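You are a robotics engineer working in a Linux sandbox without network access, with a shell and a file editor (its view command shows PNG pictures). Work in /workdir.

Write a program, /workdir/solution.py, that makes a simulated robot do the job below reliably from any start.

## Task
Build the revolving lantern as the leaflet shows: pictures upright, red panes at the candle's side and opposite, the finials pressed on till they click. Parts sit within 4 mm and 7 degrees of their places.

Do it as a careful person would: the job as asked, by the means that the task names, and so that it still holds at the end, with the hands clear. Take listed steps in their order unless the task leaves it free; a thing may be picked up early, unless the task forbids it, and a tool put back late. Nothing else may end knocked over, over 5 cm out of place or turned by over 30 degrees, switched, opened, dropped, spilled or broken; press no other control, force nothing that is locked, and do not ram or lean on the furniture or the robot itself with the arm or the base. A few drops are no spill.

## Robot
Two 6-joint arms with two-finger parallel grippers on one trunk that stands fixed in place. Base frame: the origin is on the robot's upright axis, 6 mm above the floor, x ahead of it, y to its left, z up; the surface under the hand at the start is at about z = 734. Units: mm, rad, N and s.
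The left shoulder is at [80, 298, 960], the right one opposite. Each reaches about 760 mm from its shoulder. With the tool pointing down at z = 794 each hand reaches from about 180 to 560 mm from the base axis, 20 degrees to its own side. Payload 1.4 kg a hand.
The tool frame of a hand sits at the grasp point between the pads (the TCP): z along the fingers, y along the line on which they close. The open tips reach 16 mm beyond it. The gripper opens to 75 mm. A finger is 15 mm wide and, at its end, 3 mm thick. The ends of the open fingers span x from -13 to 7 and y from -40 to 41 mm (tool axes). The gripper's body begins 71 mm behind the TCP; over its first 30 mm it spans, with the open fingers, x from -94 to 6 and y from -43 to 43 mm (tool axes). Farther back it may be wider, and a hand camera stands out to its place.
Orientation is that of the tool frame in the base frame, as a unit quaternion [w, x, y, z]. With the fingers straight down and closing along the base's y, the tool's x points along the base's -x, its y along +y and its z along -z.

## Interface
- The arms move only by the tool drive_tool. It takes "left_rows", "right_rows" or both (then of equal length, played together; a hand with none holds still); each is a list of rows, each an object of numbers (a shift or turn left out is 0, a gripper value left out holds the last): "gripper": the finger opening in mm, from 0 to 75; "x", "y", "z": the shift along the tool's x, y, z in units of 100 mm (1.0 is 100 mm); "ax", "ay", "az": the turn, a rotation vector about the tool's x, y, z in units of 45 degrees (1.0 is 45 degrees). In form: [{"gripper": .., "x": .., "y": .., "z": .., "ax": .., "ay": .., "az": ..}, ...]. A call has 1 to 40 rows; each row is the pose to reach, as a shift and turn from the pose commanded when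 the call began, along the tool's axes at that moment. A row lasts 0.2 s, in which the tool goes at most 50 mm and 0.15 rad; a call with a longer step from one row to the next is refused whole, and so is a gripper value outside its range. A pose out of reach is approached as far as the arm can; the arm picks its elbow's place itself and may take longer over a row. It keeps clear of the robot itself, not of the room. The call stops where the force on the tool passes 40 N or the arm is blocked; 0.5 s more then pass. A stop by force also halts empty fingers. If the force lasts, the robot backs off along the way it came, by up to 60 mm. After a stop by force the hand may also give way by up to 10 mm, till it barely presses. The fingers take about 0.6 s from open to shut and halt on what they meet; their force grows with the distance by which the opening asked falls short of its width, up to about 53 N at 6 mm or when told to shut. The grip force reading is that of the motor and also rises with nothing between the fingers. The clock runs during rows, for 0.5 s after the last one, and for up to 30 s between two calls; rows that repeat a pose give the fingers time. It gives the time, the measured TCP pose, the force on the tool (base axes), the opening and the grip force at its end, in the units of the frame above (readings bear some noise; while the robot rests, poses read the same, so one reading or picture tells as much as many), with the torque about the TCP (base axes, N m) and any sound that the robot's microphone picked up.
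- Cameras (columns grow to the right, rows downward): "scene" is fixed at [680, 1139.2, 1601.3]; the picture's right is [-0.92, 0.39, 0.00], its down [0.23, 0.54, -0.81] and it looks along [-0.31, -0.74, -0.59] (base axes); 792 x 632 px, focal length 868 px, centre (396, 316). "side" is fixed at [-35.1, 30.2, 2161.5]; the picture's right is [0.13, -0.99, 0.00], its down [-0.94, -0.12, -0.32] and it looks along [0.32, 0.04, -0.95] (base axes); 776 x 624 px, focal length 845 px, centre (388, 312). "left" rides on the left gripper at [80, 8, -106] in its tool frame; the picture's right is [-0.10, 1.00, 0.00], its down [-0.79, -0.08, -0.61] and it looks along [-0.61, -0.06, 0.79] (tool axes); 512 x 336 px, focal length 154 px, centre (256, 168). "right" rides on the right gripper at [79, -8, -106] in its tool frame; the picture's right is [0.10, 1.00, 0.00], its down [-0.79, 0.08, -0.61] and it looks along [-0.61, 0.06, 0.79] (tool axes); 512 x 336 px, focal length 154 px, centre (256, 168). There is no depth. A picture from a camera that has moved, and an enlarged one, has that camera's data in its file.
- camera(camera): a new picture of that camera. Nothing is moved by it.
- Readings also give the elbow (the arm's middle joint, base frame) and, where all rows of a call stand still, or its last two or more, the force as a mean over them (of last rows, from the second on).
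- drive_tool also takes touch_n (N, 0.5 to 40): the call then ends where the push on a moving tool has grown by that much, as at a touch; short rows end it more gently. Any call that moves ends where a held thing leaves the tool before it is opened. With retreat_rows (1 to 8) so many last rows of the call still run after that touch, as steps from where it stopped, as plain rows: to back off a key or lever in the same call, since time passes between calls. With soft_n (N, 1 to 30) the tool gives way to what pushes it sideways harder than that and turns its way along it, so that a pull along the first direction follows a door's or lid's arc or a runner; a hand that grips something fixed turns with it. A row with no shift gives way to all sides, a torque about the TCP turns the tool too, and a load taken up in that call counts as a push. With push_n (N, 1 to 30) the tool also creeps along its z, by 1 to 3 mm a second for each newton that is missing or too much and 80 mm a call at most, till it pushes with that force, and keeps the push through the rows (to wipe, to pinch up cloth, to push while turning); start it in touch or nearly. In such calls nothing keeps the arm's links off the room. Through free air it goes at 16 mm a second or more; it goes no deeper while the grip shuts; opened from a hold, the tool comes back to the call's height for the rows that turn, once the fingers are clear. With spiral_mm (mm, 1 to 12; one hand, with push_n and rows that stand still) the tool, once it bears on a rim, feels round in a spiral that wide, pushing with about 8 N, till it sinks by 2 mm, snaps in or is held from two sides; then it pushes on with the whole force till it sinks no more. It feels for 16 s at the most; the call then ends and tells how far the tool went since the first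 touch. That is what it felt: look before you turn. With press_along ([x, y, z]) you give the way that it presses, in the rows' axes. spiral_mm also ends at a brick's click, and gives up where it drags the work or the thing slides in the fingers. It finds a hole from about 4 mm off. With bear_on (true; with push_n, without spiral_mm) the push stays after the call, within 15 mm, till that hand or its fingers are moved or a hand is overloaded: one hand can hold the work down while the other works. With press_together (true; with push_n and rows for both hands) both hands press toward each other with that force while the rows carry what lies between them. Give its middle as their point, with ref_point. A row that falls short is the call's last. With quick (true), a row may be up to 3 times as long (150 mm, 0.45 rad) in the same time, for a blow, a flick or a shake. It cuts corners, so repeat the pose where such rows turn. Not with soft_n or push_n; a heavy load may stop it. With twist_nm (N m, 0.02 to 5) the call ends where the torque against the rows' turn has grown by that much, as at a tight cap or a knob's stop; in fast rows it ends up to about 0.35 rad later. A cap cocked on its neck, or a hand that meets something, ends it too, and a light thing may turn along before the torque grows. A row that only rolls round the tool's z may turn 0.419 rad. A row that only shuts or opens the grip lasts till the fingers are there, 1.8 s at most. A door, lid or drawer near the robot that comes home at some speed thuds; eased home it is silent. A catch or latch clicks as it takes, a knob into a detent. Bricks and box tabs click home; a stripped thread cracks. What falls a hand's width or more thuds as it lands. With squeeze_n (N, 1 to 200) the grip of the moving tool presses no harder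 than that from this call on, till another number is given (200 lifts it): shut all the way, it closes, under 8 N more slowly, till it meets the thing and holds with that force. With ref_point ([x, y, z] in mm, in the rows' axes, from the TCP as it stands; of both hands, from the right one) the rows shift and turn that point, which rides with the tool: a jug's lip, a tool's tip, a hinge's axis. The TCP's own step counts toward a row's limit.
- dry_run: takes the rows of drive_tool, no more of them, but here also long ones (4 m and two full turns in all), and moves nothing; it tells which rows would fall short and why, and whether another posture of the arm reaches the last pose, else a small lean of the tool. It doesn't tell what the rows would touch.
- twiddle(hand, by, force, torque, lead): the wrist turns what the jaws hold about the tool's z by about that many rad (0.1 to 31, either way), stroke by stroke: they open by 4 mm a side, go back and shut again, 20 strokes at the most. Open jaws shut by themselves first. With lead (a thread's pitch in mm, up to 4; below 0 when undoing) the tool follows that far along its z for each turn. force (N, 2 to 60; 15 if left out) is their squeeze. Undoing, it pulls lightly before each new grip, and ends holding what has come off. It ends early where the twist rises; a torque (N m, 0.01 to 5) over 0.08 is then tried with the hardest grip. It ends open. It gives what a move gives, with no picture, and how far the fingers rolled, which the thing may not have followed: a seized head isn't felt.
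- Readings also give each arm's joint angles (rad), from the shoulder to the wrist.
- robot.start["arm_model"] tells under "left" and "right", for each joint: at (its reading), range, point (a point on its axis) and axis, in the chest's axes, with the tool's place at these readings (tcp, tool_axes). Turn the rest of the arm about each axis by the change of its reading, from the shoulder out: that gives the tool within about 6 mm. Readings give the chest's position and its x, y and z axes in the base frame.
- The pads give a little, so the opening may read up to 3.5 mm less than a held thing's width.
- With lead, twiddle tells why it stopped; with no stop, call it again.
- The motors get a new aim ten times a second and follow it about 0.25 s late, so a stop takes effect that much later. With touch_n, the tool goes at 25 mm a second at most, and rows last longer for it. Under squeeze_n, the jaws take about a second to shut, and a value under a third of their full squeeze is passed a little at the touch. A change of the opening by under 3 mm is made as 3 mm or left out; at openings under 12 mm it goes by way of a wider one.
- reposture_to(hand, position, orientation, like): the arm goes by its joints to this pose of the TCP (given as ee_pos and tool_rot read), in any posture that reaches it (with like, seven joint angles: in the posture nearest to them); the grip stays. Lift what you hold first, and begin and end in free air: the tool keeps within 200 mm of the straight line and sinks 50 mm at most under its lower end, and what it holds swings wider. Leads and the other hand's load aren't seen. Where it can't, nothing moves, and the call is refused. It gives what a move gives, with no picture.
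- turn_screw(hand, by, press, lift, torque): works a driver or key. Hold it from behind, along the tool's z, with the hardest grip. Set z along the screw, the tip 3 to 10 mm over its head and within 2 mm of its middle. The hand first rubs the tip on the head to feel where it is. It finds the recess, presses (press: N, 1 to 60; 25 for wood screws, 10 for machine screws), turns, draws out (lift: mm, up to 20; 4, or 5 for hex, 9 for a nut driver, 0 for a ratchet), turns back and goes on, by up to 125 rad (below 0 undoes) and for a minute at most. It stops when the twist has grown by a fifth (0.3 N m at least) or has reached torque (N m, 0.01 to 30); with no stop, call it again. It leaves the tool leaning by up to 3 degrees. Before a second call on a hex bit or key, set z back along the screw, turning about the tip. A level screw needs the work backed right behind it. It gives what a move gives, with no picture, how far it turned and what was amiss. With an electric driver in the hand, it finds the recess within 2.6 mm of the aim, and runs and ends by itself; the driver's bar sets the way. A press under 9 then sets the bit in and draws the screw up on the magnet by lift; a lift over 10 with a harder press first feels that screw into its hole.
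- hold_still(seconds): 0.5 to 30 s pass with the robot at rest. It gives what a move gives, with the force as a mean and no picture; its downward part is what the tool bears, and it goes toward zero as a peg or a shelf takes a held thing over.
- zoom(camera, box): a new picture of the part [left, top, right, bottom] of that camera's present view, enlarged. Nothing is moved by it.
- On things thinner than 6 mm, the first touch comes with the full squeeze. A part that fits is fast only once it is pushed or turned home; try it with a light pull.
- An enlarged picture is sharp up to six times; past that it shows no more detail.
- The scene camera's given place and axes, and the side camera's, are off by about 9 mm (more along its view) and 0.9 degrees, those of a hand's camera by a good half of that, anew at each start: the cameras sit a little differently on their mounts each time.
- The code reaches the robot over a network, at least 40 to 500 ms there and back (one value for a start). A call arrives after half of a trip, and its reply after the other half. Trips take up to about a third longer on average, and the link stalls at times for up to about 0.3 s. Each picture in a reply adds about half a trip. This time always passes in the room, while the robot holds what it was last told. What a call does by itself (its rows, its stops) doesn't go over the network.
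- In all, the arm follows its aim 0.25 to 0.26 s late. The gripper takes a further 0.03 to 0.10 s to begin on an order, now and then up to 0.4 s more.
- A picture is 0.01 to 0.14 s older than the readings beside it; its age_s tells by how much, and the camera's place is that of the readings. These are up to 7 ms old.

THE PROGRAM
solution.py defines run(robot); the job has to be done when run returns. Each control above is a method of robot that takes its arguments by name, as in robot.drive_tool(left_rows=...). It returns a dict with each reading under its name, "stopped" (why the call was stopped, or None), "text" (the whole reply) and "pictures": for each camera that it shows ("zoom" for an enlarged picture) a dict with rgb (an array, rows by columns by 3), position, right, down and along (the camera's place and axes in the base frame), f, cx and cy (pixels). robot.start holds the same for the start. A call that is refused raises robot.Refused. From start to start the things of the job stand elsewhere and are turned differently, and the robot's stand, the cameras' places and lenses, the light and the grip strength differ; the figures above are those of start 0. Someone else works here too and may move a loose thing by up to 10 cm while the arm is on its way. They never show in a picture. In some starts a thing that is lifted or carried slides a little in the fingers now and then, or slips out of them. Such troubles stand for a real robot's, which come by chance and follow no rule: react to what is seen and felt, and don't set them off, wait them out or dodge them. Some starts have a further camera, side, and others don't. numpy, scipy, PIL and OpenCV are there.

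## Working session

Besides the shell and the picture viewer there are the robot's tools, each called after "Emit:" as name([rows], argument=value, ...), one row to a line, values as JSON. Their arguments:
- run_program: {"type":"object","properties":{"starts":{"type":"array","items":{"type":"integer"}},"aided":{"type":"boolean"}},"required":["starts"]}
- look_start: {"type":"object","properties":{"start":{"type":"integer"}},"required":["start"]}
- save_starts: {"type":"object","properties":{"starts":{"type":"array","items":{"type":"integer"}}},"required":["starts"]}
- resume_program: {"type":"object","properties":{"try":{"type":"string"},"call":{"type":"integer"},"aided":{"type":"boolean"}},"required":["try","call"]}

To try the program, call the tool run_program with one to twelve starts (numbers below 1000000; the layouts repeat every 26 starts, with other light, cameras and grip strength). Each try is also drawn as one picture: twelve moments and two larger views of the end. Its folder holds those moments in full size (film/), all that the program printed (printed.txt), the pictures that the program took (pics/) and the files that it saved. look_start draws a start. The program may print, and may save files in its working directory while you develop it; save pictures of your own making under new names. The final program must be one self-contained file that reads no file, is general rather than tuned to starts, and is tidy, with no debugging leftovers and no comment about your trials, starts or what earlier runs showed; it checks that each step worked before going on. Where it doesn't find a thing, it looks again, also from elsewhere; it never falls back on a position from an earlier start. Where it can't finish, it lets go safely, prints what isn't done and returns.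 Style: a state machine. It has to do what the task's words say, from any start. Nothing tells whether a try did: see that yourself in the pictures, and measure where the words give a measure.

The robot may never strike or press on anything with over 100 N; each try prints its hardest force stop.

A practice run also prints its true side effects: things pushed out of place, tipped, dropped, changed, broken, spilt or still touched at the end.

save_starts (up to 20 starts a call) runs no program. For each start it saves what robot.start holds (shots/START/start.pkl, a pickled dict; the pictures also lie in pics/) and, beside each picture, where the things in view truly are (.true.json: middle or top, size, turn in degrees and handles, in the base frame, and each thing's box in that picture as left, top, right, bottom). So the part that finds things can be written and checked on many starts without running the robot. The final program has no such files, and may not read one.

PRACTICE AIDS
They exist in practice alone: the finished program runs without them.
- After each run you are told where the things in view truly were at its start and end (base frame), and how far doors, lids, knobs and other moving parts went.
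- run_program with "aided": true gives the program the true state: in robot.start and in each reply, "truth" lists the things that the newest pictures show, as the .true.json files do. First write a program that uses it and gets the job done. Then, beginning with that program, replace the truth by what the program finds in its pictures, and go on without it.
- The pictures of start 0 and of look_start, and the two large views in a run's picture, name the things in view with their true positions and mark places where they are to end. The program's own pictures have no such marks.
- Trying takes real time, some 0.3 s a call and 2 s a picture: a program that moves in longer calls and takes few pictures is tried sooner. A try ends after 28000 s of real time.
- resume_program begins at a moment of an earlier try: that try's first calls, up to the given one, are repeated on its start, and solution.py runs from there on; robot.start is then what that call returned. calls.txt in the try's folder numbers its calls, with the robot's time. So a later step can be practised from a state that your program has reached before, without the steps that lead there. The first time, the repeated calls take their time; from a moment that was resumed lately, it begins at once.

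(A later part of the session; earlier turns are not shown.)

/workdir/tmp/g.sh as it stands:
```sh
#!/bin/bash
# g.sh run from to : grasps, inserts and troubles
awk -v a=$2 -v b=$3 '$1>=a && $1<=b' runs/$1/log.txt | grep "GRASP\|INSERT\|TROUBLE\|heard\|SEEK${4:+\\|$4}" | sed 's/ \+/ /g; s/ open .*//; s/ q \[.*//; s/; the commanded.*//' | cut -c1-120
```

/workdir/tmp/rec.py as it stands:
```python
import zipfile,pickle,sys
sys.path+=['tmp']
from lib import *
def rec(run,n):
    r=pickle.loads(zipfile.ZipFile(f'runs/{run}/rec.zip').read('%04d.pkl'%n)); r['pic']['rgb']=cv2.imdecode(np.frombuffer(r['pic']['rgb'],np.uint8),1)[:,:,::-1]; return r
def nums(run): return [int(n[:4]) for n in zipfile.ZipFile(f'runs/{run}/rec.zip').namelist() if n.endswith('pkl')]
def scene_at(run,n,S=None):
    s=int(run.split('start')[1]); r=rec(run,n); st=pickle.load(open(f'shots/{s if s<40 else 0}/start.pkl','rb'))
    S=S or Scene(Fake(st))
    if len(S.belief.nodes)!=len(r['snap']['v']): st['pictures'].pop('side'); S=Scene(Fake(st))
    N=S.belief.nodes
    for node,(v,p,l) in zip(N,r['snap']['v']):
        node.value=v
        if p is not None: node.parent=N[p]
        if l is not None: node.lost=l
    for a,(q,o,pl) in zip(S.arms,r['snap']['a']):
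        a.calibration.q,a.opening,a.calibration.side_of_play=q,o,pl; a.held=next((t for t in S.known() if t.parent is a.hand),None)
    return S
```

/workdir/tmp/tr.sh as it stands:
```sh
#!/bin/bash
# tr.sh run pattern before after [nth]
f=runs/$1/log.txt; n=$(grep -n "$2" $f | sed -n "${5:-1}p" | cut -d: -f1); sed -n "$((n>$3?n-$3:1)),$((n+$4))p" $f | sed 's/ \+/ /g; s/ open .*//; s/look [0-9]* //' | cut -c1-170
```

Emit:
run_program(starts=[1014,1016,1018,1020,1022,1024,1026,1028,1030,1032,1036,1038])

```text
start 1014: the program ran to its end; ended at 1116 s after 690 calls; force stops 0; side effects: none; picture: runs/032_start1014/film.png
truly, at the start (base frame, mm): lantern base middle [494.0, 278.0, 746.0], turned 75.0 degrees; lantern post middle [537.0, -36.0, 825.0], turned -87.0 degrees; lantern post middle [540.0, -91.0, 825.0], turned -87.0 degrees; lantern post middle [543.0, -146.0, 825.0], turned -87.0 degrees; lantern post middle [545.0, -201.0, 825.0], turned -87.0 degrees; lantern pane middle [428.0, 461.0, 805.0], turned -93.0 degrees; lantern pane middle [463.0, 460.0, 805.0], turned -93.0 degrees; lantern pane middle [503.0, 458.0, 805.0], turned -93.0 degrees; lantern pane middle [539.0, 456.0, 805.0], turned -93.0 degrees; battery candle middle [407.0, -93.0, 759.0], turned 6.0 degrees; spindle middle [534.0, 19.0, 813.0], turned -87.0 degrees; vane wheel middle [336.0, 159.0, 769.0], turned -112.0 degrees; top frame middle [312.0, 474.0, 741.0], turned -5.0 degrees; finial middle [290.0, 78.0, 746.0], turned 153.0 degrees; finial middle [443.0, 62.0, 746.0], turned -85.0 degrees; finial middle [249.0, -133.0, 746.0], turned 54.0 degrees
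truly, at the end (base frame, mm): lantern base middle [331.0, 23.0, 746.0], turned -90.0 degrees; lantern post middle [275.0, -33.0, 823.0], turned -91.0 degrees; lantern post middle [387.0, -34.0, 823.0], turned -90.0 degrees; lantern post middle [276.0, 79.0, 823.0], turned 0.0 degrees; lantern post middle [388.0, 78.0, 823.0], turned 1.0 degrees; lantern pane middle [388.0, 22.0, 817.0], turned 90.0 degrees; lantern pane middle [332.0, -34.0, 817.0], turned 179.0 degrees; lantern pane middle [276.0, 23.0, 817.0], turned 90.0 degrees; lantern pane middle [332.0, 78.0, 817.0], turned 180.0 degrees; battery candle middle [302.0, 23.0, 764.0], turned 36.0 degrees; spindle middle [332.0, 23.0, 811.0], turned -107.0 degrees; vane wheel middle [332.0, 23.0, 837.0], turned -68.0 degrees; top frame middle [332.0, 23.0, 886.0], turned -90.0 degrees; finial middle [276.0, 79.0, 905.0], turned 151.0 degrees; finial middle [388.0, 78.0, 905.0], turned 97.0 degrees; finial middle [387.0, -34.0, 905.0], turned -98.0 degrees
LET_GO: the pane does not sit right at side 2
calls 690 t 1116.0

start 1016: the program ran to its end; ended at 1477 s after 698 calls; force stops 0; side effects: none; picture: runs/032_start1016/film.png
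truly, at the start (base frame, mm): lantern base middle [358.0, 146.0, 754.0], turned -75.0 degrees; lantern post middle [551.0, -5.0, 833.0], turned -76.0 degrees; lantern post middle [564.0, -58.0, 833.0], turned -76.0 degrees; lantern post middle [578.0, -111.0, 833.0], turned -76.0 degrees; lantern post middle [591.0, -165.0, 833.0], turned -76.0 degrees; lantern pane middle [432.0, 412.0, 813.0], turned -83.0 degrees; lantern pane middle [468.0, 416.0, 813.0], turned -83.0 degrees; lantern pane middle [507.0, 421.0, 813.0], turned -83.0 degrees; lantern pane middle [543.0, 425.0, 813.0], turned -83.0 degrees; battery candle middle [371.0, -137.0, 767.0], turned -134.0 degrees; spindle middle [538.0, 49.0, 821.0], turned -76.0 degrees; vane wheel middle [461.0, -226.0, 777.0], turned -83.0 degrees; top frame middle [326.0, 338.0, 749.0], turned -177.0 degrees; finial middle [248.0, 15.0, 754.0], turned 72.0 degrees; finial middle [331.0, 7.0, 754.0], turned 107.0 degrees; finial middle [328.0, -93.0, 754.0], turned -5.0 degrees
truly, at the end (base frame, mm): lantern base middle [361.0, 24.0, 754.0], turned -90.0 degrees; lantern post middle [305.0, -32.0, 831.0], turned -3.0 degrees; lantern post middle [417.0, -32.0, 831.0], turned -90.0 degrees; lantern post middle [305.0, 80.0, 831.0], turned 0.0 degrees; lantern post middle [417.0, 79.0, 831.0], turned -90.0 degrees; lantern pane middle [417.0, 24.0, 825.0], turned 90.0 degrees; lantern pane middle [361.0, -33.0, 825.0], turned 180.0 degrees; lantern pane middle [305.0, 24.0, 825.0], turned 90.0 degrees; lantern pane middle [362.0, 79.0, 825.0], turned 179.0 degrees; battery candle middle [330.0, 23.0, 772.0], turned -119.0 degrees; spindle middle [361.0, 24.0, 819.0], turned -107.0 degrees; vane wheel middle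 [362.0, 24.0, 845.0], turned -82.0 degrees; top frame middle [361.0, 24.0, 895.0], turned 90.0 degrees; finial middle [305.0, 80.0, 913.0], turned 153.0 degrees; finial middle [417.0, -32.0, 913.0], turned -41.0 degrees; finial middle [417.0, 79.0, 913.0], turned 41.0 degrees
PICK: no longer in its place: finial
calls 698 t 1476.3

start 1018: the program ran to its end; ended at 970 s after 649 calls; force stops 0; side effects: none; picture: runs/032_start1018/film.png
truly, at the start (base frame, mm): lantern base middle [458.0, -2.0, 756.0], turned -71.0 degrees; lantern post middle [571.0, -227.0, 835.0], turned -84.0 degrees; lantern post middle [576.0, -282.0, 835.0], turned -84.0 degrees; lantern post middle [582.0, -337.0, 835.0], turned -84.0 degrees; lantern post middle [588.0, -392.0, 835.0], turned -84.0 degrees; lantern pane middle [517.0, 314.0, 815.0], turned -97.0 degrees; lantern pane middle [552.0, 310.0, 815.0], turned -97.0 degrees; lantern pane middle [592.0, 305.0, 815.0], turned -97.0 degrees; lantern pane middle [628.0, 301.0, 815.0], turned -97.0 degrees; battery candle middle [434.0, -287.0, 769.0], turned 155.0 degrees; spindle middle [565.0, -173.0, 823.0], turned -84.0 degrees; vane wheel middle [416.0, -197.0, 779.0], turned -117.0 degrees; top frame middle [370.0, 256.0, 751.0], turned -113.0 degrees; finial middle [330.0, -249.0, 756.0], turned 33.0 degrees; finial middle [320.0, -156.0, 756.0], turned -139.0 degrees; finial middle [323.0, -309.0, 756.0], turned -178.0 degrees
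truly, at the end (base frame, mm): lantern base middle [364.0, -5.0, 756.0], turned -90.0 degrees; lantern post middle [420.0, 51.0, 833.0], turned -90.0 degrees; lantern post middle [308.0, 52.0, 833.0], turned -1.0 degrees; lantern post middle [419.0, -61.0, 833.0], turned -90.0 degrees; lantern post middle [307.0, -60.0, 833.0], turned -90.0 degrees; lantern pane middle [420.0, -5.0, 827.0], turned 89.0 degrees; lantern pane middle [363.0, -61.0, 827.0], turned 179.0 degrees; lantern pane middle [307.0, -3.0, 827.0], turned 90.0 degrees; lantern pane middle [364.0, 51.0, 827.0], turned 180.0 degrees; battery candle middle [334.0, -4.0, 774.0], turned -175.0 degrees; spindle middle [364.0, -4.0, 821.0], turned -45.0 degrees; vane wheel middle [364.0, -4.0, 847.0], turned -133.0 degrees; top frame middle [364.0, -5.0, 896.0], turned 180.0 degrees; finial middle [419.0, -61.0, 915.0], turned -75.0 degrees; finial middle [307.0, -60.0, 915.0], turned 143.0 degrees; finial middle [420.0, 51.0, 915.0], turned -179.0 degrees
calls 649 t 970.4

start 1020: the program ran to its end; ended at 1448 s after 849 calls; force stops 0; side effects: none; picture: runs/032_start1020/film.png
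truly, at the start (base frame, mm): lantern base middle [502.0, 23.0, 746.0], turned -178.0 degrees; lantern post middle [532.0, -269.0, 824.0], turned -99.0 degrees; lantern post middle [523.0, -324.0, 824.0], turned -99.0 degrees; lantern post middle [515.0, -378.0, 824.0], turned -99.0 degrees; lantern post middle [506.0, -432.0, 824.0], turned -99.0 degrees; lantern pane middle [609.0, 276.0, 805.0], turned -107.0 degrees; lantern pane middle [643.0, 265.0, 805.0], turned -107.0 degrees; lantern pane middle [681.0, 254.0, 805.0], turned -107.0 degrees; lantern pane middle [715.0, 243.0, 805.0], turned -107.0 degrees; battery candle middle [353.0, -364.0, 759.0], turned -50.0 degrees; spindle middle [540.0, -215.0, 812.0], turned -99.0 degrees; vane wheel middle [424.0, -167.0, 769.0], turned -12.0 degrees; top frame middle [453.0, 287.0, 741.0], turned -41.0 degrees; finial middle [398.0, -86.0, 745.0], turned -147.0 degrees; finial middle [254.0, -264.0, 745.0], turned 46.0 degrees; finial middle [292.0, -403.0, 745.0], turned 160.0 degrees
truly, at the end (base frame, mm): lantern base middle [354.0, 27.0, 746.0], turned -180.0 degrees; lantern post middle [410.0, 82.0, 822.0], turned 0.0 degrees; lantern post middle [298.0, -29.0, 822.0], turned 0.0 degrees; lantern post middle [410.0, -30.0, 822.0], turned -89.0 degrees; lantern post middle [298.0, 83.0, 822.0], turned 0.0 degrees; lantern pane middle [354.0, -30.0, 817.0], turned 180.0 degrees; lantern pane middle [410.0, 27.0, 817.0], turned 90.0 degrees; lantern pane middle [355.0, 82.0, 817.0], turned 180.0 degrees; lantern pane middle [298.0, 27.0, 817.0], turned 90.0 degrees; battery candle middle [354.0, 57.0, 764.0], turned -5.0 degrees; spindle middle [355.0, 27.0, 810.0], turned -43.0 degrees; vane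 wheel middle [355.0, 27.0, 837.0], turned 49.0 degrees; top frame middle [354.0, 27.0, 886.0], turned -89.0 degrees; finial middle [410.0, 82.0, 904.0], turned 54.0 degrees; finial middle [298.0, 83.0, 904.0], turned 143.0 degrees; finial middle [410.0, -30.0, 904.0], turned -164.0 degrees
FIT_FINIAL: no finial can be brought to peg 1
PICK: stopped in row 7 (right hand): the held thing left the tool; the commanded pose is now the measured one
calls 849 t 1448.0

start 1022: the program ran to its end; ended at 1060 s after 717 calls; force stops 0; side effects: none; picture: runs/032_start1022/film.png
truly, at the start (base frame, mm): lantern base middle [313.0, 327.0, 755.0], turned 100.0 degrees; lantern post middle [544.0, 81.0, 833.0], turned -60.0 degrees; lantern post middle [571.0, 33.0, 833.0], turned -60.0 degrees; lantern post middle [598.0, -14.0, 833.0], turned -60.0 degrees; lantern post middle [626.0, -62.0, 833.0], turned -60.0 degrees; lantern pane middle [370.0, 539.0, 814.0], turned -68.0 degrees; lantern pane middle [403.0, 553.0, 814.0], turned -68.0 degrees; lantern pane middle [440.0, 568.0, 814.0], turned -68.0 degrees; lantern pane middle [473.0, 581.0, 814.0], turned -68.0 degrees; battery candle middle [439.0, -124.0, 768.0], turned -155.0 degrees; spindle middle [517.0, 129.0, 821.0], turned -60.0 degrees; vane wheel middle [482.0, 288.0, 778.0], turned 132.0 degrees; top frame middle [231.0, 511.0, 750.0], turned -66.0 degrees; finial middle [412.0, 129.0, 754.0], turned -167.0 degrees; finial middle [445.0, 86.0, 754.0], turned 24.0 degrees; finial middle [442.0, 2.0, 754.0], turned -132.0 degrees
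truly, at the end (base frame, mm): lantern base middle [316.0, 1.0, 755.0], turned -90.0 degrees; lantern post middle [372.0, -54.0, 831.0], turned 0.0 degrees; lantern post middle [260.0, -55.0, 831.0], turned -90.0 degrees; lantern post middle [372.0, 58.0, 831.0], turned -90.0 degrees; lantern post middle [260.0, 57.0, 831.0], turned -90.0 degrees; lantern pane middle [373.0, 2.0, 826.0], turned 90.0 degrees; lantern pane middle [317.0, -55.0, 826.0], turned -180.0 degrees; lantern pane middle [260.0, 1.0, 826.0], turned 90.0 degrees; lantern pane middle [317.0, 57.0, 826.0], turned -180.0 degrees; battery candle middle [285.0, 1.0, 773.0], turned -101.0 degrees; spindle middle [316.0, 1.0, 819.0], turned -89.0 degrees; vane wheel middle [316.0, 2.0, 846.0], turned 43.0 degrees; top frame middle [316.0, 2.0, 895.0], turned -90.0 degrees; finial middle [261.0, 57.0, 913.0], turned 91.0 degrees; finial middle [372.0, 58.0, 913.0], turned 51.0 degrees; finial middle [260.0, -55.0, 913.0], turned 154.0 degrees
calls 717 t 1059.5

start 1024: the program ran to its end; ended at 1059 s after 681 calls; force stops 0; side effects: none; picture: runs/032_start1024/film.png
truly, at the start (base frame, mm): lantern base middle [364.0, 129.0, 744.0], turned 177.0 degrees; lantern post middle [503.0, -137.0, 822.0], turned -96.0 degrees; lantern post middle [498.0, -191.0, 822.0], turned -96.0 degrees; lantern post middle [493.0, -246.0, 822.0], turned -96.0 degrees; lantern post middle [487.0, -301.0, 822.0], turned -96.0 degrees; lantern pane middle [569.0, 387.0, 803.0], turned -125.0 degrees; lantern pane middle [599.0, 366.0, 803.0], turned -125.0 degrees; lantern pane middle [632.0, 343.0, 803.0], turned -125.0 degrees; lantern pane middle [661.0, 323.0, 803.0], turned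 -125.0 degrees; battery candle middle [485.0, -366.0, 757.0], turned -71.0 degrees; spindle middle [509.0, -82.0, 810.0], turned -96.0 degrees; vane wheel middle [355.0, -125.0, 767.0], turned -99.0 degrees; top frame middle [385.0, 346.0, 739.0], turned -81.0 degrees; finial middle [381.0, -29.0, 743.0], turned 166.0 degrees; finial middle [257.0, -12.0, 743.0], turned 32.0 degrees; finial middle [270.0, -177.0, 743.0], turned -154.0 degrees
truly, at the end (base frame, mm): lantern base middle [336.0, 8.0, 744.0], turned 180.0 degrees; lantern post middle [392.0, -48.0, 820.0], turned 180.0 degrees; lantern post middle [280.0, -48.0, 820.0], turned -1.0 degrees; lantern post middle [392.0, 64.0, 820.0], turned -180.0 degrees; lantern post middle [280.0, 64.0, 820.0], turned 0.0 degrees; lantern pane middle [336.0, -49.0, 815.0], turned 180.0 degrees; lantern pane middle [392.0, 8.0, 815.0], turned 90.0 degrees; lantern pane middle [336.0, 64.0, 815.0], turned -180.0 degrees; lantern pane middle [281.0, 7.0, 815.0], turned 90.0 degrees; battery candle middle [336.0, 38.0, 762.0], turned 17.0 degrees; spindle middle [336.0, 9.0, 808.0], turned -45.0 degrees; vane wheel middle [337.0, 9.0, 835.0], turned -39.0 degrees; top frame middle [336.0, 9.0, 884.0], turned -180.0 degrees; finial middle [280.0, -48.0, 902.0], turned 173.0 degrees; finial middle [392.0, 64.0, 902.0], turned 101.0 degrees; finial middle [281.0, 64.0, 902.0], turned 78.0 degrees
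calls 681 t 1058.8

start 1026: the program ran to its end; ended at 1098 s after 669 calls; force stops 0; side effects: none; picture: runs/032_start1026/film.png
truly, at the start (base frame, mm): lantern base middle [454.0, 57.0, 753.0], turned -56.0 degrees; lantern post middle [546.0, -180.0, 831.0], turned -99.0 degrees; lantern post middle [537.0, -234.0, 831.0], turned -99.0 degrees; lantern post middle [529.0, -289.0, 831.0], turned -99.0 degrees; lantern post middle [520.0, -343.0, 831.0], turned -99.0 degrees; lantern pane middle [558.0, 377.0, 812.0], turned -130.0 degrees; lantern pane middle [585.0, 354.0, 812.0], turned -130.0 degrees; lantern pane middle [615.0, 329.0, 812.0], turned -130.0 degrees; lantern pane middle [643.0, 305.0, 812.0], turned -130.0 degrees; battery candle middle [410.0, -297.0, 766.0], turned 43.0 degrees; spindle middle [554.0, -126.0, 819.0], turned -99.0 degrees; vane wheel middle [290.0, -383.0, 776.0], turned 172.0 degrees; top frame middle [388.0, 324.0, 748.0], turned 6.0 degrees; finial middle [451.0, -176.0, 752.0], turned -15.0 degrees; finial middle [384.0, -78.0, 752.0], turned 127.0 degrees; finial middle [334.0, -144.0, 752.0], turned 91.0 degrees
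truly, at the end (base frame, mm): lantern base middle [363.0, 41.0, 753.0], turned 0.0 degrees; lantern post middle [308.0, -15.0, 829.0], turned -1.0 degrees; lantern post middle [419.0, -16.0, 829.0], turned -90.0 degrees; lantern post middle [420.0, 97.0, 829.0], turned 0.0 degrees; lantern post middle [308.0, 97.0, 829.0], turned 1.0 degrees; lantern pane middle [364.0, -16.0, 824.0], turned 180.0 degrees; lantern pane middle [420.0, 40.0, 824.0], turned 90.0 degrees; lantern pane middle [365.0, 97.0, 824.0], turned 180.0 degrees; lantern pane middle [308.0, 41.0, 824.0], turned 90.0 degrees; battery candle middle [363.0, 10.0, 771.0], turned 105.0 degrees; spindle middle [364.0, 41.0, 817.0], turned -45.0 degrees; vane wheel middle [364.0, 41.0, 844.0], turned -40.0 degrees; top frame middle [363.0, 41.0, 893.0], turned 0.0 degrees; finial middle [308.0, -15.0, 911.0], turned 166.0 degrees; finial middle [419.0, -16.0, 911.0], turned -49.0 degrees; finial middle [308.0, 97.0, 911.0], turned 166.0 degrees
CARRY: stopped in row 9 (left hand): the held thing left the tool; the commanded pose is now the measured one
PICK: the candle is not where it was
calls 669 t 1098.0

start 1028: the program ran to its end; ended at 1043 s after 682 calls; force stops 0; side effects: none; picture: runs/032_start1028/film.png
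truly, at the start (base frame, mm): lantern base middle [457.0, 95.0, 759.0], turned -91.0 degrees; lantern post middle [552.0, -120.0, 838.0], turned -89.0 degrees; lantern post middle [553.0, -175.0, 838.0], turned -89.0 degrees; lantern post middle [554.0, -230.0, 838.0], turned -89.0 degrees; lantern post middle [555.0, -285.0, 838.0], turned -89.0 degrees; lantern pane middle [473.0, 310.0, 818.0], turned -79.0 degrees; lantern pane middle [508.0, 317.0, 818.0], turned -79.0 degrees; lantern pane middle [547.0, 325.0, 818.0], turned -79.0 degrees; lantern pane middle [582.0, 332.0, 818.0], turned -79.0 degrees; battery candle middle [327.0, -170.0, 772.0], turned -116.0 degrees; spindle middle [550.0, -65.0, 826.0], turned -89.0 degrees; vane wheel middle [340.0, -57.0, 782.0], turned 37.0 degrees; top frame middle [332.0, 291.0, 754.0], turned -90.0 degrees; finial middle [244.0, -80.0, 759.0], turned 6.0 degrees; finial middle [302.0, -227.0, 759.0], turned -96.0 degrees; finial middle [362.0, -245.0, 759.0], turned -22.0 degrees
truly, at the end (base frame, mm): lantern base middle [364.0, 4.0, 759.0], turned -90.0 degrees; lantern post middle [420.0, 60.0, 836.0], turned -90.0 degrees; lantern post middle [308.0, 60.0, 836.0], turned 0.0 degrees; lantern post middle [420.0, -52.0, 836.0], turned -90.0 degrees; lantern post middle [308.0, -52.0, 836.0], turned 0.0 degrees; lantern pane middle [420.0, 3.0, 830.0], turned -90.0 degrees; lantern pane middle [365.0, -53.0, 830.0], turned 0.0 degrees; lantern pane middle [308.0, 4.0, 830.0], turned -90.0 degrees; lantern pane middle [364.0, 60.0, 830.0], turned 0.0 degrees; battery candle middle [334.0, 4.0, 777.0], turned -116.0 degrees; spindle middle [364.0, 4.0, 824.0], turned -45.0 degrees; vane wheel middle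 [364.0, 5.0, 850.0], turned 128.0 degrees; top frame middle [363.0, 4.0, 899.0], turned -180.0 degrees; finial middle [420.0, 60.0, 918.0], turned 99.0 degrees; finial middle [308.0, 60.0, 918.0], turned -136.0 degrees; finial middle [420.0, -52.0, 918.0], turned -74.0 degrees
calls 682 t 1043.4

start 1030: the program ran to its end; ended at 879 s after 489 calls; force stops 0; side effects: none; picture: runs/032_start1030/film.png
truly, at the start (base frame, mm): lantern base middle [364.0, 109.0, 747.0], turned 172.0 degrees; lantern post middle [450.0, -159.0, 825.0], turned -69.0 degrees; lantern post middle [470.0, -210.0, 825.0], turned -69.0 degrees; lantern post middle [489.0, -261.0, 825.0], turned -69.0 degrees; lantern post middle [509.0, -313.0, 825.0], turned -69.0 degrees; lantern pane middle [431.0, 403.0, 806.0], turned -97.0 degrees; lantern pane middle [466.0, 399.0, 806.0], turned -97.0 degrees; lantern pane middle [506.0, 394.0, 806.0], turned -97.0 degrees; lantern pane middle [542.0, 390.0, 806.0], turned -97.0 degrees; battery candle middle [383.0, -332.0, 760.0], turned -178.0 degrees; spindle middle [430.0, -107.0, 813.0], turned -69.0 degrees; vane wheel middle [544.0, 69.0, 770.0], turned -9.0 degrees; top frame middle [294.0, 369.0, 742.0], turned 9.0 degrees; finial middle [351.0, -79.0, 746.0], turned -73.0 degrees; finial middle [256.0, -180.0, 746.0], turned 157.0 degrees; finial middle [266.0, -101.0, 746.0], turned 120.0 degrees
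truly, at the end (base frame, mm): lantern base middle [349.0, 59.0, 747.0], turned 179.0 degrees; lantern post middle [449.0, -159.0, 825.0], turned -69.0 degrees; lantern post middle [469.0, -210.0, 825.0], turned -69.0 degrees; lantern post middle [489.0, -261.0, 825.0], turned -69.0 degrees; lantern post middle [509.0, -312.0, 825.0], turned -69.0 degrees; lantern pane middle [431.0, 403.0, 806.0], turned -97.0 degrees; lantern pane middle [466.0, 399.0, 806.0], turned -97.0 degrees; lantern pane middle [506.0, 394.0, 806.0], turned -97.0 degrees; lantern pane middle [542.0, 390.0, 806.0], turned -97.0 degrees; battery candle middle [349.0, 89.0, 765.0], turned -122.0 degrees; spindle middle [385.0, -2.0, 762.0], turned 56.0 degrees; vane wheel middle [336.0, 82.0, 798.0], turned 20.0 degrees; top frame middle [294.0, 369.0, 742.0], turned 9.0 degrees; finial middle [351.0, -79.0, 746.0], turned -73.0 degrees; finial middle [256.0, -180.0, 746.0], turned 157.0 degrees; finial middle [266.0, -101.0, 746.0], turned 120.0 degrees
LET_GO: the vane wheel did not stay at the spindle
EXAMINE: the spindle is not where it seemed to lie
FIT_SPINDLE: no spindle can be brought to the centre hole
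Not done: no part sits at the centre hole.
calls 489 t 879.4

start 1032: the program ran to its end; ended at 1253 s after 691 calls; force stops 0; side effects: none; picture: runs/032_start1032/film.png
truly, at the start (base frame, mm): lantern base middle [352.0, 212.0, 756.0], turned 104.0 degrees; lantern post middle [607.0, -5.0, 835.0], turned -48.0 degrees; lantern post middle [643.0, -46.0, 835.0], turned -48.0 degrees; lantern post middle [680.0, -87.0, 835.0], turned -48.0 degrees; lantern post middle [716.0, -128.0, 835.0], turned -48.0 degrees; lantern pane middle [351.0, 448.0, 815.0], turned -62.0 degrees; lantern pane middle [383.0, 465.0, 815.0], turned -62.0 degrees; lantern pane middle [418.0, 484.0, 815.0], turned -62.0 degrees; lantern pane middle [450.0, 500.0, 815.0], turned -62.0 degrees; battery candle middle [499.0, -76.0, 769.0], turned -103.0 degrees; spindle middle [570.0, 36.0, 823.0], turned -48.0 degrees; vane wheel middle [386.0, 22.0, 779.0], turned 126.0 degrees; top frame middle [541.0, 247.0, 751.0], turned -146.0 degrees; finial middle [450.0, 97.0, 756.0], turned -83.0 degrees; finial middle [430.0, -50.0, 756.0], turned 29.0 degrees; finial middle [458.0, 36.0, 756.0], turned -69.0 degrees
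truly, at the end (base frame, mm): lantern base middle [392.0, 63.0, 756.0], turned 179.0 degrees; lantern post middle [449.0, 119.0, 833.0], turned -1.0 degrees; lantern post middle [337.0, 120.0, 833.0], turned 0.0 degrees; lantern post middle [448.0, 7.0, 833.0], turned -91.0 degrees; lantern post middle [335.0, 8.0, 833.0], turned -1.0 degrees; lantern pane middle [392.0, 8.0, 827.0], turned 0.0 degrees; lantern pane middle [449.0, 63.0, 827.0], turned -91.0 degrees; lantern pane middle [393.0, 119.0, 827.0], turned 0.0 degrees; lantern pane middle [336.0, 64.0, 827.0], turned -91.0 degrees; spindle middle [391.0, 63.0, 821.0], turned -46.0 degrees; vane wheel middle [391.0, 63.0, 847.0], turned -171.0 degrees; top frame middle [391.0, 63.0, 896.0], turned 180.0 degrees; finial middle [448.0, 119.0, 915.0], turned 32.0 degrees; finial middle [337.0, 120.0, 915.0], turned 178.0 degrees; finial middle [448.0, 7.0, 915.0], turned 155.0 degrees; finial middle [335.0, 8.0, 915.0], turned -134.0 degrees
PICK: the finial is not seen in the fingers
RECOVER: stopped in row 1 (left hand): the held thing left the tool; the commanded pose is now the measured one
calls 691 t 1252.6

start 1036: the program ran to its end; ended at 1038 s after 707 calls; force stops 0; side effects: none; picture: runs/032_start1036/film.png
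truly, at the start (base frame, mm): lantern base middle [444.0, 162.0, 759.0], turned 100.0 degrees; lantern post middle [564.0, -95.0, 838.0], turned -68.0 degrees; lantern post middle [584.0, -146.0, 838.0], turned -68.0 degrees; lantern post middle [604.0, -197.0, 838.0], turned -68.0 degrees; lantern post middle [625.0, -248.0, 838.0], turned -68.0 degrees; lantern pane middle [454.0, 420.0, 818.0], turned -58.0 degrees; lantern pane middle [485.0, 440.0, 818.0], turned -58.0 degrees; lantern pane middle [518.0, 461.0, 818.0], turned -58.0 degrees; lantern pane middle [549.0, 480.0, 818.0], turned -58.0 degrees; battery candle middle [390.0, -266.0, 772.0], turned 15.0 degrees; spindle middle [543.0, -44.0, 826.0], turned -68.0 degrees; vane wheel middle [446.0, -132.0, 782.0], turned -147.0 degrees; top frame middle [299.0, 474.0, 754.0], turned -83.0 degrees; finial middle [489.0, 17.0, 759.0], turned 61.0 degrees; finial middle [434.0, -48.0, 762.0], turned -113.0 degrees; finial middle [314.0, -83.0, 759.0], turned 134.0 degrees
truly, at the end (base frame, mm): lantern base middle [361.0, 30.0, 759.0], turned 180.0 degrees; lantern post middle [417.0, 86.0, 836.0], turned 1.0 degrees; lantern post middle [305.0, 87.0, 836.0], turned 0.0 degrees; lantern post middle [416.0, -26.0, 836.0], turned -91.0 degrees; lantern post middle [305.0, -25.0, 836.0], turned 0.0 degrees; lantern pane middle [360.0, -25.0, 830.0], turned -1.0 degrees; lantern pane middle [417.0, 30.0, 830.0], turned -90.0 degrees; lantern pane middle [360.0, 86.0, 830.0], turned -1.0 degrees; lantern pane middle [305.0, 32.0, 830.0], turned -90.0 degrees; battery candle middle [361.0, 60.0, 777.0], turned 46.0 degrees; spindle middle [361.0, 31.0, 824.0], turned -45.0 degrees; vane wheel middle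 [360.0, 31.0, 850.0], turned -70.0 degrees; top frame middle [361.0, 30.0, 899.0], turned -90.0 degrees; finial middle [416.0, -26.0, 918.0], turned -100.0 degrees; finial middle [417.0, 86.0, 918.0], turned -98.0 degrees; finial middle [305.0, 87.0, 918.0], turned -118.0 degrees
calls 707 t 1038.3

start 1038: the program ran to its end; ended at 1141 s after 701 calls; force stops 0; side effects: none; picture: runs/032_start1038/film.png
truly, at the start (base frame, mm): lantern base middle [510.0, -48.0, 756.0], turned -108.0 degrees; lantern post middle [513.0, -239.0, 834.0], turned -104.0 degrees; lantern post middle [500.0, -293.0, 834.0], turned -104.0 degrees; lantern post middle [487.0, -346.0, 834.0], turned -104.0 degrees; lantern post middle [474.0, -400.0, 834.0], turned -104.0 degrees; lantern pane middle [531.0, 195.0, 815.0], turned -110.0 degrees; lantern pane middle [565.0, 183.0, 815.0], turned -110.0 degrees; lantern pane middle [603.0, 169.0, 815.0], turned -110.0 degrees; lantern pane middle [636.0, 157.0, 815.0], turned -110.0 degrees; battery candle middle [345.0, -335.0, 769.0], turned 84.0 degrees; spindle middle [526.0, -186.0, 822.0], turned -104.0 degrees; vane wheel middle [599.0, -392.0, 779.0], turned 30.0 degrees; top frame middle [411.0, 228.0, 751.0], turned 175.0 degrees; finial middle [347.0, -77.0, 755.0], turned -15.0 degrees; finial middle [351.0, -252.0, 755.0], turned -156.0 degrees; finial middle [246.0, -256.0, 755.0], turned 87.0 degrees
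truly, at the end (base frame, mm): lantern base middle [364.0, 43.0, 756.0], turned -90.0 degrees; lantern post middle [308.0, -14.0, 832.0], turned 0.0 degrees; lantern post middle [307.0, 98.0, 832.0], turned 0.0 degrees; lantern post middle [420.0, -13.0, 832.0], turned -89.0 degrees; lantern post middle [419.0, 99.0, 832.0], turned 1.0 degrees; lantern pane middle [420.0, 43.0, 827.0], turned 90.0 degrees; lantern pane middle [364.0, -14.0, 827.0], turned -180.0 degrees; lantern pane middle [308.0, 42.0, 827.0], turned -89.0 degrees; lantern pane middle [364.0, 98.0, 827.0], turned 1.0 degrees; battery candle middle [334.0, 42.0, 774.0], turned 145.0 degrees; spindle middle [364.0, 43.0, 820.0], turned -45.0 degrees; vane wheel middle [364.0, 43.0, 847.0], turned 90.0 degrees; top frame middle [364.0, 43.0, 896.0], turned -179.0 degrees; finial middle [307.0, 98.0, 914.0], turned 96.0 degrees; finial middle [308.0, -14.0, 914.0], turned -133.0 degrees; finial middle [420.0, -13.0, 914.0], turned -73.0 degrees
PULL_RACK: stopped in row 1 (left hand): the held thing left the tool; the commanded pose is now the measured one
PULL_RACK: the pane rack is not where it was
calls 701 t 1141.4
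```

```bash
cd /workdir && export OMP_NUM_THREADS=1; n=$(grep "GRASP vane wheel" runs/032_start1030/log.txt | tail -1 | cut -d' ' -f1); awk -v n=$n '$1>=n-14 && $1<=n+36' runs/032_start1030/log.txt | cut -c1-140
```

```text
116   stroke  [-0.2 0.2 19.0|1 1 -3] F [ 0.6 -0.3  0.1] open 5.0
118   look 117 l base:95/0/0.1 spin:80/0/0.1*
118   look 118 r base:91/1/0.3 spin:86/0/0.2*
118   seen [-0.2 0.5 18.9|2 1 -3]
119   stroke  [-0.2 0.1 7.5|-0 -0 2] F [0.2 0.  0.2] open 5.0
121   look 120 l base:96/0/0.1 spin:87/0/0.2*
121   look 121 r base:93/0/0.1 spin:89/0/0.1*
121   seen [-0.2 0.2 7.6|0 1 3]
122   line  [0.5 0.2 -0.2|0 -2 4] F [ 0.4 -0.5  0. ] open 5.0
124   grip 20 [0.3 0.2 0.2|0 -2 4] F [-0.2  0.  -0. ] open 20.0
125   line  [0.0 -0.0 0.0|-0 0 -0] F [ 0.2  1.2 -1.1] open 20.0
127   look 126 l base:97/0/0.0 spin:87/0/0.3
127   look 127 r base:92/2/0.7 spin:83/0/0.1
127   seen [0.3 0.0 0.2|5 -1 -0]
127 == FIT_WHEEL t=192 cpu=51
130 GRASP vane wheel left [544.7  68.4 770.3] lean 30 cost 0.9
131   glide r 2 [ 120. -580. 1065.] off 4 open 20.0
132   glide l 1 [545.  68. 846.] off 5 open 41.0
133   look 133 l whee:82/1/0.6
134   stroke  [-0.9 -0.7 26.5|1 7 4] F [-0.5  0.5  1.4] open 41.0
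135   stroke  [-0.8 -0.8 3.2|1 -0 1] F [0.6 0.  0.8] open 41.0
136   stroke  [-0.4 -0.3 0.3|4 1 -2] F [-0.1 -0.4  0.6] open 41.0
137   grip 0  F [ 0.3 -0.5  0.7] open 13.1
138   line   F [-0.1 -0.3 -1.5] open 13.1
139   look 139 l whee:86/0/1.9*
139 == CARRY t=215 cpu=52
140   glide r 1 [379. -83. 957.] off 7 open 74.9
143   glide l 2 [351.  60. 964.] off 13 open 13.1
143 INSERT vane wheel the spindle [350.6  58.5 805.5] lean 30 q [-0.77  0.18  1.48  1.1  -0.34 -0.64]
145   look 144 r base:49/2/1.6* whee:79/2/2.3*
145   look 145 l base:65/0/0.7* whee:78/0/1.0*
145   seen [0.2 1.4 95.0|-12 0 -4]
146   stroke  [-1.9 -0.7 78.7|0 7 -2] F [ 0.2 -0.2  0.6] open 13.1
148   look 147 r base:55/0/0.6* whee:84/1/0.5*
148   look 148 l base:78/0/2.2* whee:77/0/1.2*
148   seen [-1.4 -2.3 78.2|5 3 -5]
149   stroke  [0.1 -0.5 69.6|0 0 -1] F [-0.6 -0.1  1.4] open 13.1
151   look 150 r base:58/0/1.4* whee:80/0/0.8*
151   look 151 l base:83/0/1.0* whee:82/0/1.0*
151   seen [0.2 0.5 69.6|3 -3 1]
152   stroke  [1.3 0.4 36.2|1 -7 3] F [-0.5 -1.   1. ] open 13.1
154   look 153 r base:74/1/0.4 whee:83/2/0.6*
154   look 154 l base:83/1/0.4 whee:80/0/1.6*
154   seen [1.8 0.3 35.6|-0 -7 4]
155   line  [-2.0 1.2 -1.5|2 2 1] F [-0.1 -0.8  2. ] open 13.1
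157   grip 28 [-2.2 1.4 -1.7|3 2 2] F [ 0.2 -0.4  0.1] open 28.1
158   line  [0.0 0.0 0.0|0 0 0] F [-0.7  0.1 -1.4] open 28.1
160   look 159 r base:75/0/0.2 !whee:23/21/9.8*
160   look 160 l base:68/1/0.5 !whee:25/2/4.5*
160   seen [0.0 0.0 0.0|0 0 0]
160 TROUBLE the vane wheel did not stay at the spindle
160 == RECOVER t=244 cpu=58
160 == SEARCH t=244 cpu=58
161   glide l 1 [366. 152. 997.] off 7 open 75.0
162   SEEK False ['!whee:22/3/4.9'] [350.1  59.3 838.1]
163   glide l 1 [ 125.  581. 1063.] off 6 open 75.0
164   glide r 1 [ 121. -581. 1066.] off 3 open 74.9
```

```bash
cd /workdir && export OMP_NUM_THREADS=1; python3 tmp/show.py 032_start1030 3 -126 -127 -129 -141 -142 -144
```

```text
(no output)
```

View /workdir/tmp/a.png

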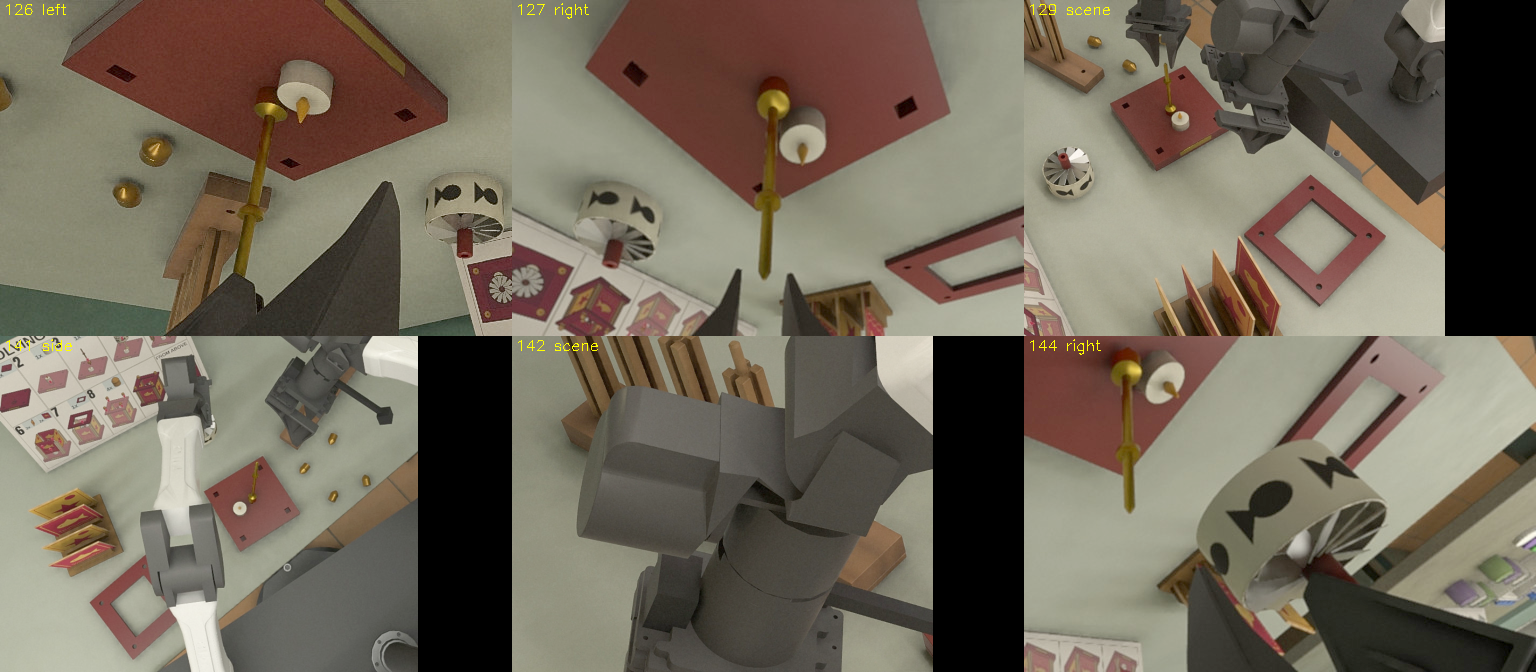

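```bash
cd /workdir && export OMP_NUM_THREADS=1; awk '$1>=165 && $1<=240' runs/032_start1030/log.txt | grep -v "glide\|identify.*!" | cut -c1-90 | head -24; echo; bash tmp/tr.sh 032_start1014 TROUBLE 12 8 | cut -c1-130; echo;  bash tmp/tr.sh 032_start1032 TROUBLE 9 12 | cut -c1-130
```

```text
209   identify right whee:81/16/37.3 [337.8  80.4 798.6]
209 == INSPECT t=296 cpu=68
215 == EXAMINE t=314 cpu=72
218   identify left whee:95/0/6.5 [336.8  85.5 802.1]
220   look 220 l whee:87/8/3.0
220 == SEARCH t=320 cpu=73

460 l base:77/1/0.5 pane:81/0/0.1
460 seen [-0.7 0.9 141.4|-3 2 2]
461 stroke [-0.4 2.2 116.8|3 2 5] F [ 0.2 -0.8 0.6]
463 r base:78/3/0.6 pane:96/1/0.4
463 l base:80/11/1.8 pane:92/1/0.2
463 seen [-0.4 1.2 116.6|1 2 4]
464 line [0.7 -0.8 0.9|-1 -1 0] F [-1.2 0.6 3.5]
466 grip 17 [0.9 -1.2 1.1|-1 -2 -1] F [ 0.3 -0.1 0.5]
467 line [-0.0 0.0 0.0|0 -0 0] F [-0.2 -0.3 -1.9]
469 r base:73/1/0.2 pane:82/1/3.7*
469 l base:89/5/1.3 pane:99/0/0.9*
469 seen [3.2 0.1 2.1|8 6 1]
469 TROUBLE the pane does not sit right at side 2
469 == RECOVER t=741 cpu=108
469 == SEARCH t=741 cpu=108
469 == INSPECT t=741 cpu=108
470 glide l 1 [385. 167. 943.] off 8
472 glide r 1 [ 270. -2. 1034.] off 5
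473 == FIT_FRAME t=748 cpu=110
475 GRASP top frame left [309.6 471.7 743.2] lean 20 cost 0.2
476 glide l 1 [250. 476. 801.] off 6

507 glide l 2 [445. 367. 809.] off 8
508 identify left fini:87/8/6.2* [450.2 367. 756.2]
509 stroke [-1.7 0.3 27.1|1 5 -2] F [-1.3 -1.6 0.8]
510 stroke [-0.3 0.2 2.4|-1 3 4] F [-0.7 0.3 0.7]
511 stroke [-0.7 0.9 -1.1|3 2 6] F [-0.2 0. 1.7]
512 grip 0 F [ 0.2 -0.3 0.8]
513 line F [ 0.1 0.6 -1.1]
514 l !fini:17/0/0.8*
515 SEEK False ['!fini:32/1/4.3*'] [449.8 366.6 801.5]
515 TROUBLE the finial is not seen in the fingers
515 == RECOVER t=908 cpu=121
516 TEXT stopped in row 1 (left hand): the held thing left the tool; the commanded pose is now the measured one []
517 TROUBLE stopped in row 1 (left hand): the held thing left the tool; the commanded pose is now the measured one
517 == RECOVER t=911 cpu=121
518 grip 0 F [ 0.1 -0.2 0.1]
518 == SEARCH t=912 cpu=121
519 glide l 1 [ 408. 264. 1016.] off 5
520 SEEK False [''] [447.5 124.8 914.7]
521 glide l 1 [ 122. 577. 1059.] off 3
522 glide r 1 [ 118. -578. 1061.] off 21
526 identify side fini:99/0/0.9* [342.3 323.3 760.3]
526 == INSPECT t=926 cpu=126
```

```bash
cd /workdir && export OMP_NUM_THREADS=1; n=$(grep TROUBLE runs/032_start1020/log.txt | head -1 | cut -d' ' -f1); bash tmp/g.sh 032_start1020 $((n-60)) 900 | cut -c1-100; echo; bash tmp/tr.sh 032_start1016 TROUBLE 2 40 | grep -v glide | cut -c1-100 | head -24; echo; bash tmp/tr.sh 032_start1038 TROUBLE 10 4 | cut -c1-130
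```

```text
533 GRASP top frame left [567.5 74.2 741.4] lean 30 cost 0.2
546 INSERT top frame the pegs [358. 29.3 881. ] lean 30
563 GRASP finial left [ 278.9 -152.3 746.3] lean 32 cost 1.0
576 TROUBLE the left arm has no free way
579 INSERT finial peg 3 [414.1 84.6 891.8] lean -53
593 GRASP finial left [414.5 85.1 906.1] lean 16 cost 0.3
601 TEXT None ['heard: snap']
609 GRASP finial right [ 295.4 -401.7 746.1] lean -32 cost 1.5
623 INSERT finial peg 2 [414.7 -26.4 891.6] lean 55
637 GRASP finial right [414.6 -26.6 905.9] lean 16 cost 0.4
645 TEXT None ['heard: snap']
653 GRASP finial right [ 253. -260.6 746.2] lean -8 cost 4.8
665 INSERT finial a free spot [ 268. -247. 745.8] lean -7
675 GRASP finial right [ 269.8 -259.6 746.2] lean 32 cost 1.5
687 INSERT finial peg 4 [302.8 85.4 892. ] lean -52
701 GRASP finial left [302.9 85. 905. ] lean 16 cost 0.3
710 TEXT None ['heard: snap']
715 TROUBLE no finial can be brought to peg 1
722 TROUBLE no finial can be brought to peg 1
729 TROUBLE no finial can be brought to peg 1
738 GRASP finial right [ 198.8 -300.5 746.3] lean -14 cost 15.2
749 INSERT finial a free spot [ 244.8 -313.5 745.9] lean -14
758 GRASP finial right [ 252.5 -322.2 746.3] lean -32 cost 1.4
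766 TROUBLE stopped in row 7 (right hand): the held thing left the tool
769 SEEK False ['!fini:33/2/3.8'] [302. -26.1 905.1]
784 GRASP finial right [ 289.6 -391.6 745.4] lean 0 cost 3.9
795 INSERT finial a free spot [ 363.3 -398.5 745.9] lean 2
804 GRASP finial right [ 351.1 -391.3 746.2] lean 32 cost 1.1
817 INSERT finial peg 1 [302.2 -25.6 892. ] lean -55
831 GRASP finial right [302.2 -24.9 904.6] lean 8 cost 0.3
840 TEXT None ['heard: snap']

90 seen [-0.4 -3.1 -0.0|0 0 9]
90 == CLEAR_SITE t=215 cpu=48
93 TROUBLE no longer in its place: finial
93 == RECOVER t=215 cpu=50
93 == SEARCH t=215 cpu=50
99 identify side fini:91/0/0.7* [511.6 145.4 754.2]
99 == INSPECT t=226 cpu=53
99 == CLEAR_SITE t=226 cpu=53
100 GRASP finial left [245.6 12.1 754.4] lean 32 cost 10.0
102 identify left fini:91/8/6.2* [244.7 9.2 754.6]
103 stroke [-1.0 -0.7 26.8|3 6 -3] F [-0.9 1.1 1.4]
104 stroke [-0.8 -1.2 2.5|-0 0 -5] F [0.3 0.3 0.5]
105 stroke [0.1 0.2 0.2|2 -2 0] F [ 0.2 -0.4 0.3]
106 grip 0 F [-0.3 -0. 0.9]
107 line F [ 0.2 0.1 -1.3]
108 l fini:86/0/0.6*
108 == CARRY t=257 cpu=56
111 INSERT finial a free spot [465.5 184.8 754. ] lean 31 q [-0.4 0.65 1.53 0.79 -0.56 -1.39]
112 l fini:89/0/1.0*
112 seen [-0.2 -1.3 22.9|-3 1 -2]
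113 stroke [-1.3 0.6 5.1|7 5 -1] F [0.3 0.6 0.4]
114 line [-0.4 0.3 -0.3|2 1 0] F [-1.9 1. 2.5]
116 grip 33 [-3.6 0.9 0.9|6 16 -1] F [-0.6 -1.3 2.7]
117 line [0.0 -0.0 -0.0|0 0 -0] F [ 0.2 1. -1. ]

330 stroke [0.7 0.8 4.4|3 -6 1] F [ 1.6 -1.4 0.2]
331 stroke [-0.9 0.7 -0.4|2 1 0] F [ 0.5 -0.8 1.1]
332 grip 27 F [-2.5 0.7 0.1]
333 grip 24 F [-0.2 -0.2 0.2]
334 grip 20 F [-2.1 0.7 -0. ]
335 grip 17 F [-0.3 -0.1 0.5]
336 grip 13 F [-0.3 0.1 0.4]
337 grip 10 F [-1.5 0.6 -0. ]
338 grip 7 F [-1.2 0.3 0.3]
339 TEXT stopped in row 1 (left hand): the held thing left the tool; the commanded pose is now the measured one []
340 TROUBLE stopped in row 1 (left hand): the held thing left the tool; the commanded pose is now the measured one
340 == RECOVER t=536 cpu=99
341 == SEARCH t=537 cpu=99
341 == INSPECT t=537 cpu=99
342 glide l 1 [ 369. 182. 1011.] off 2
```

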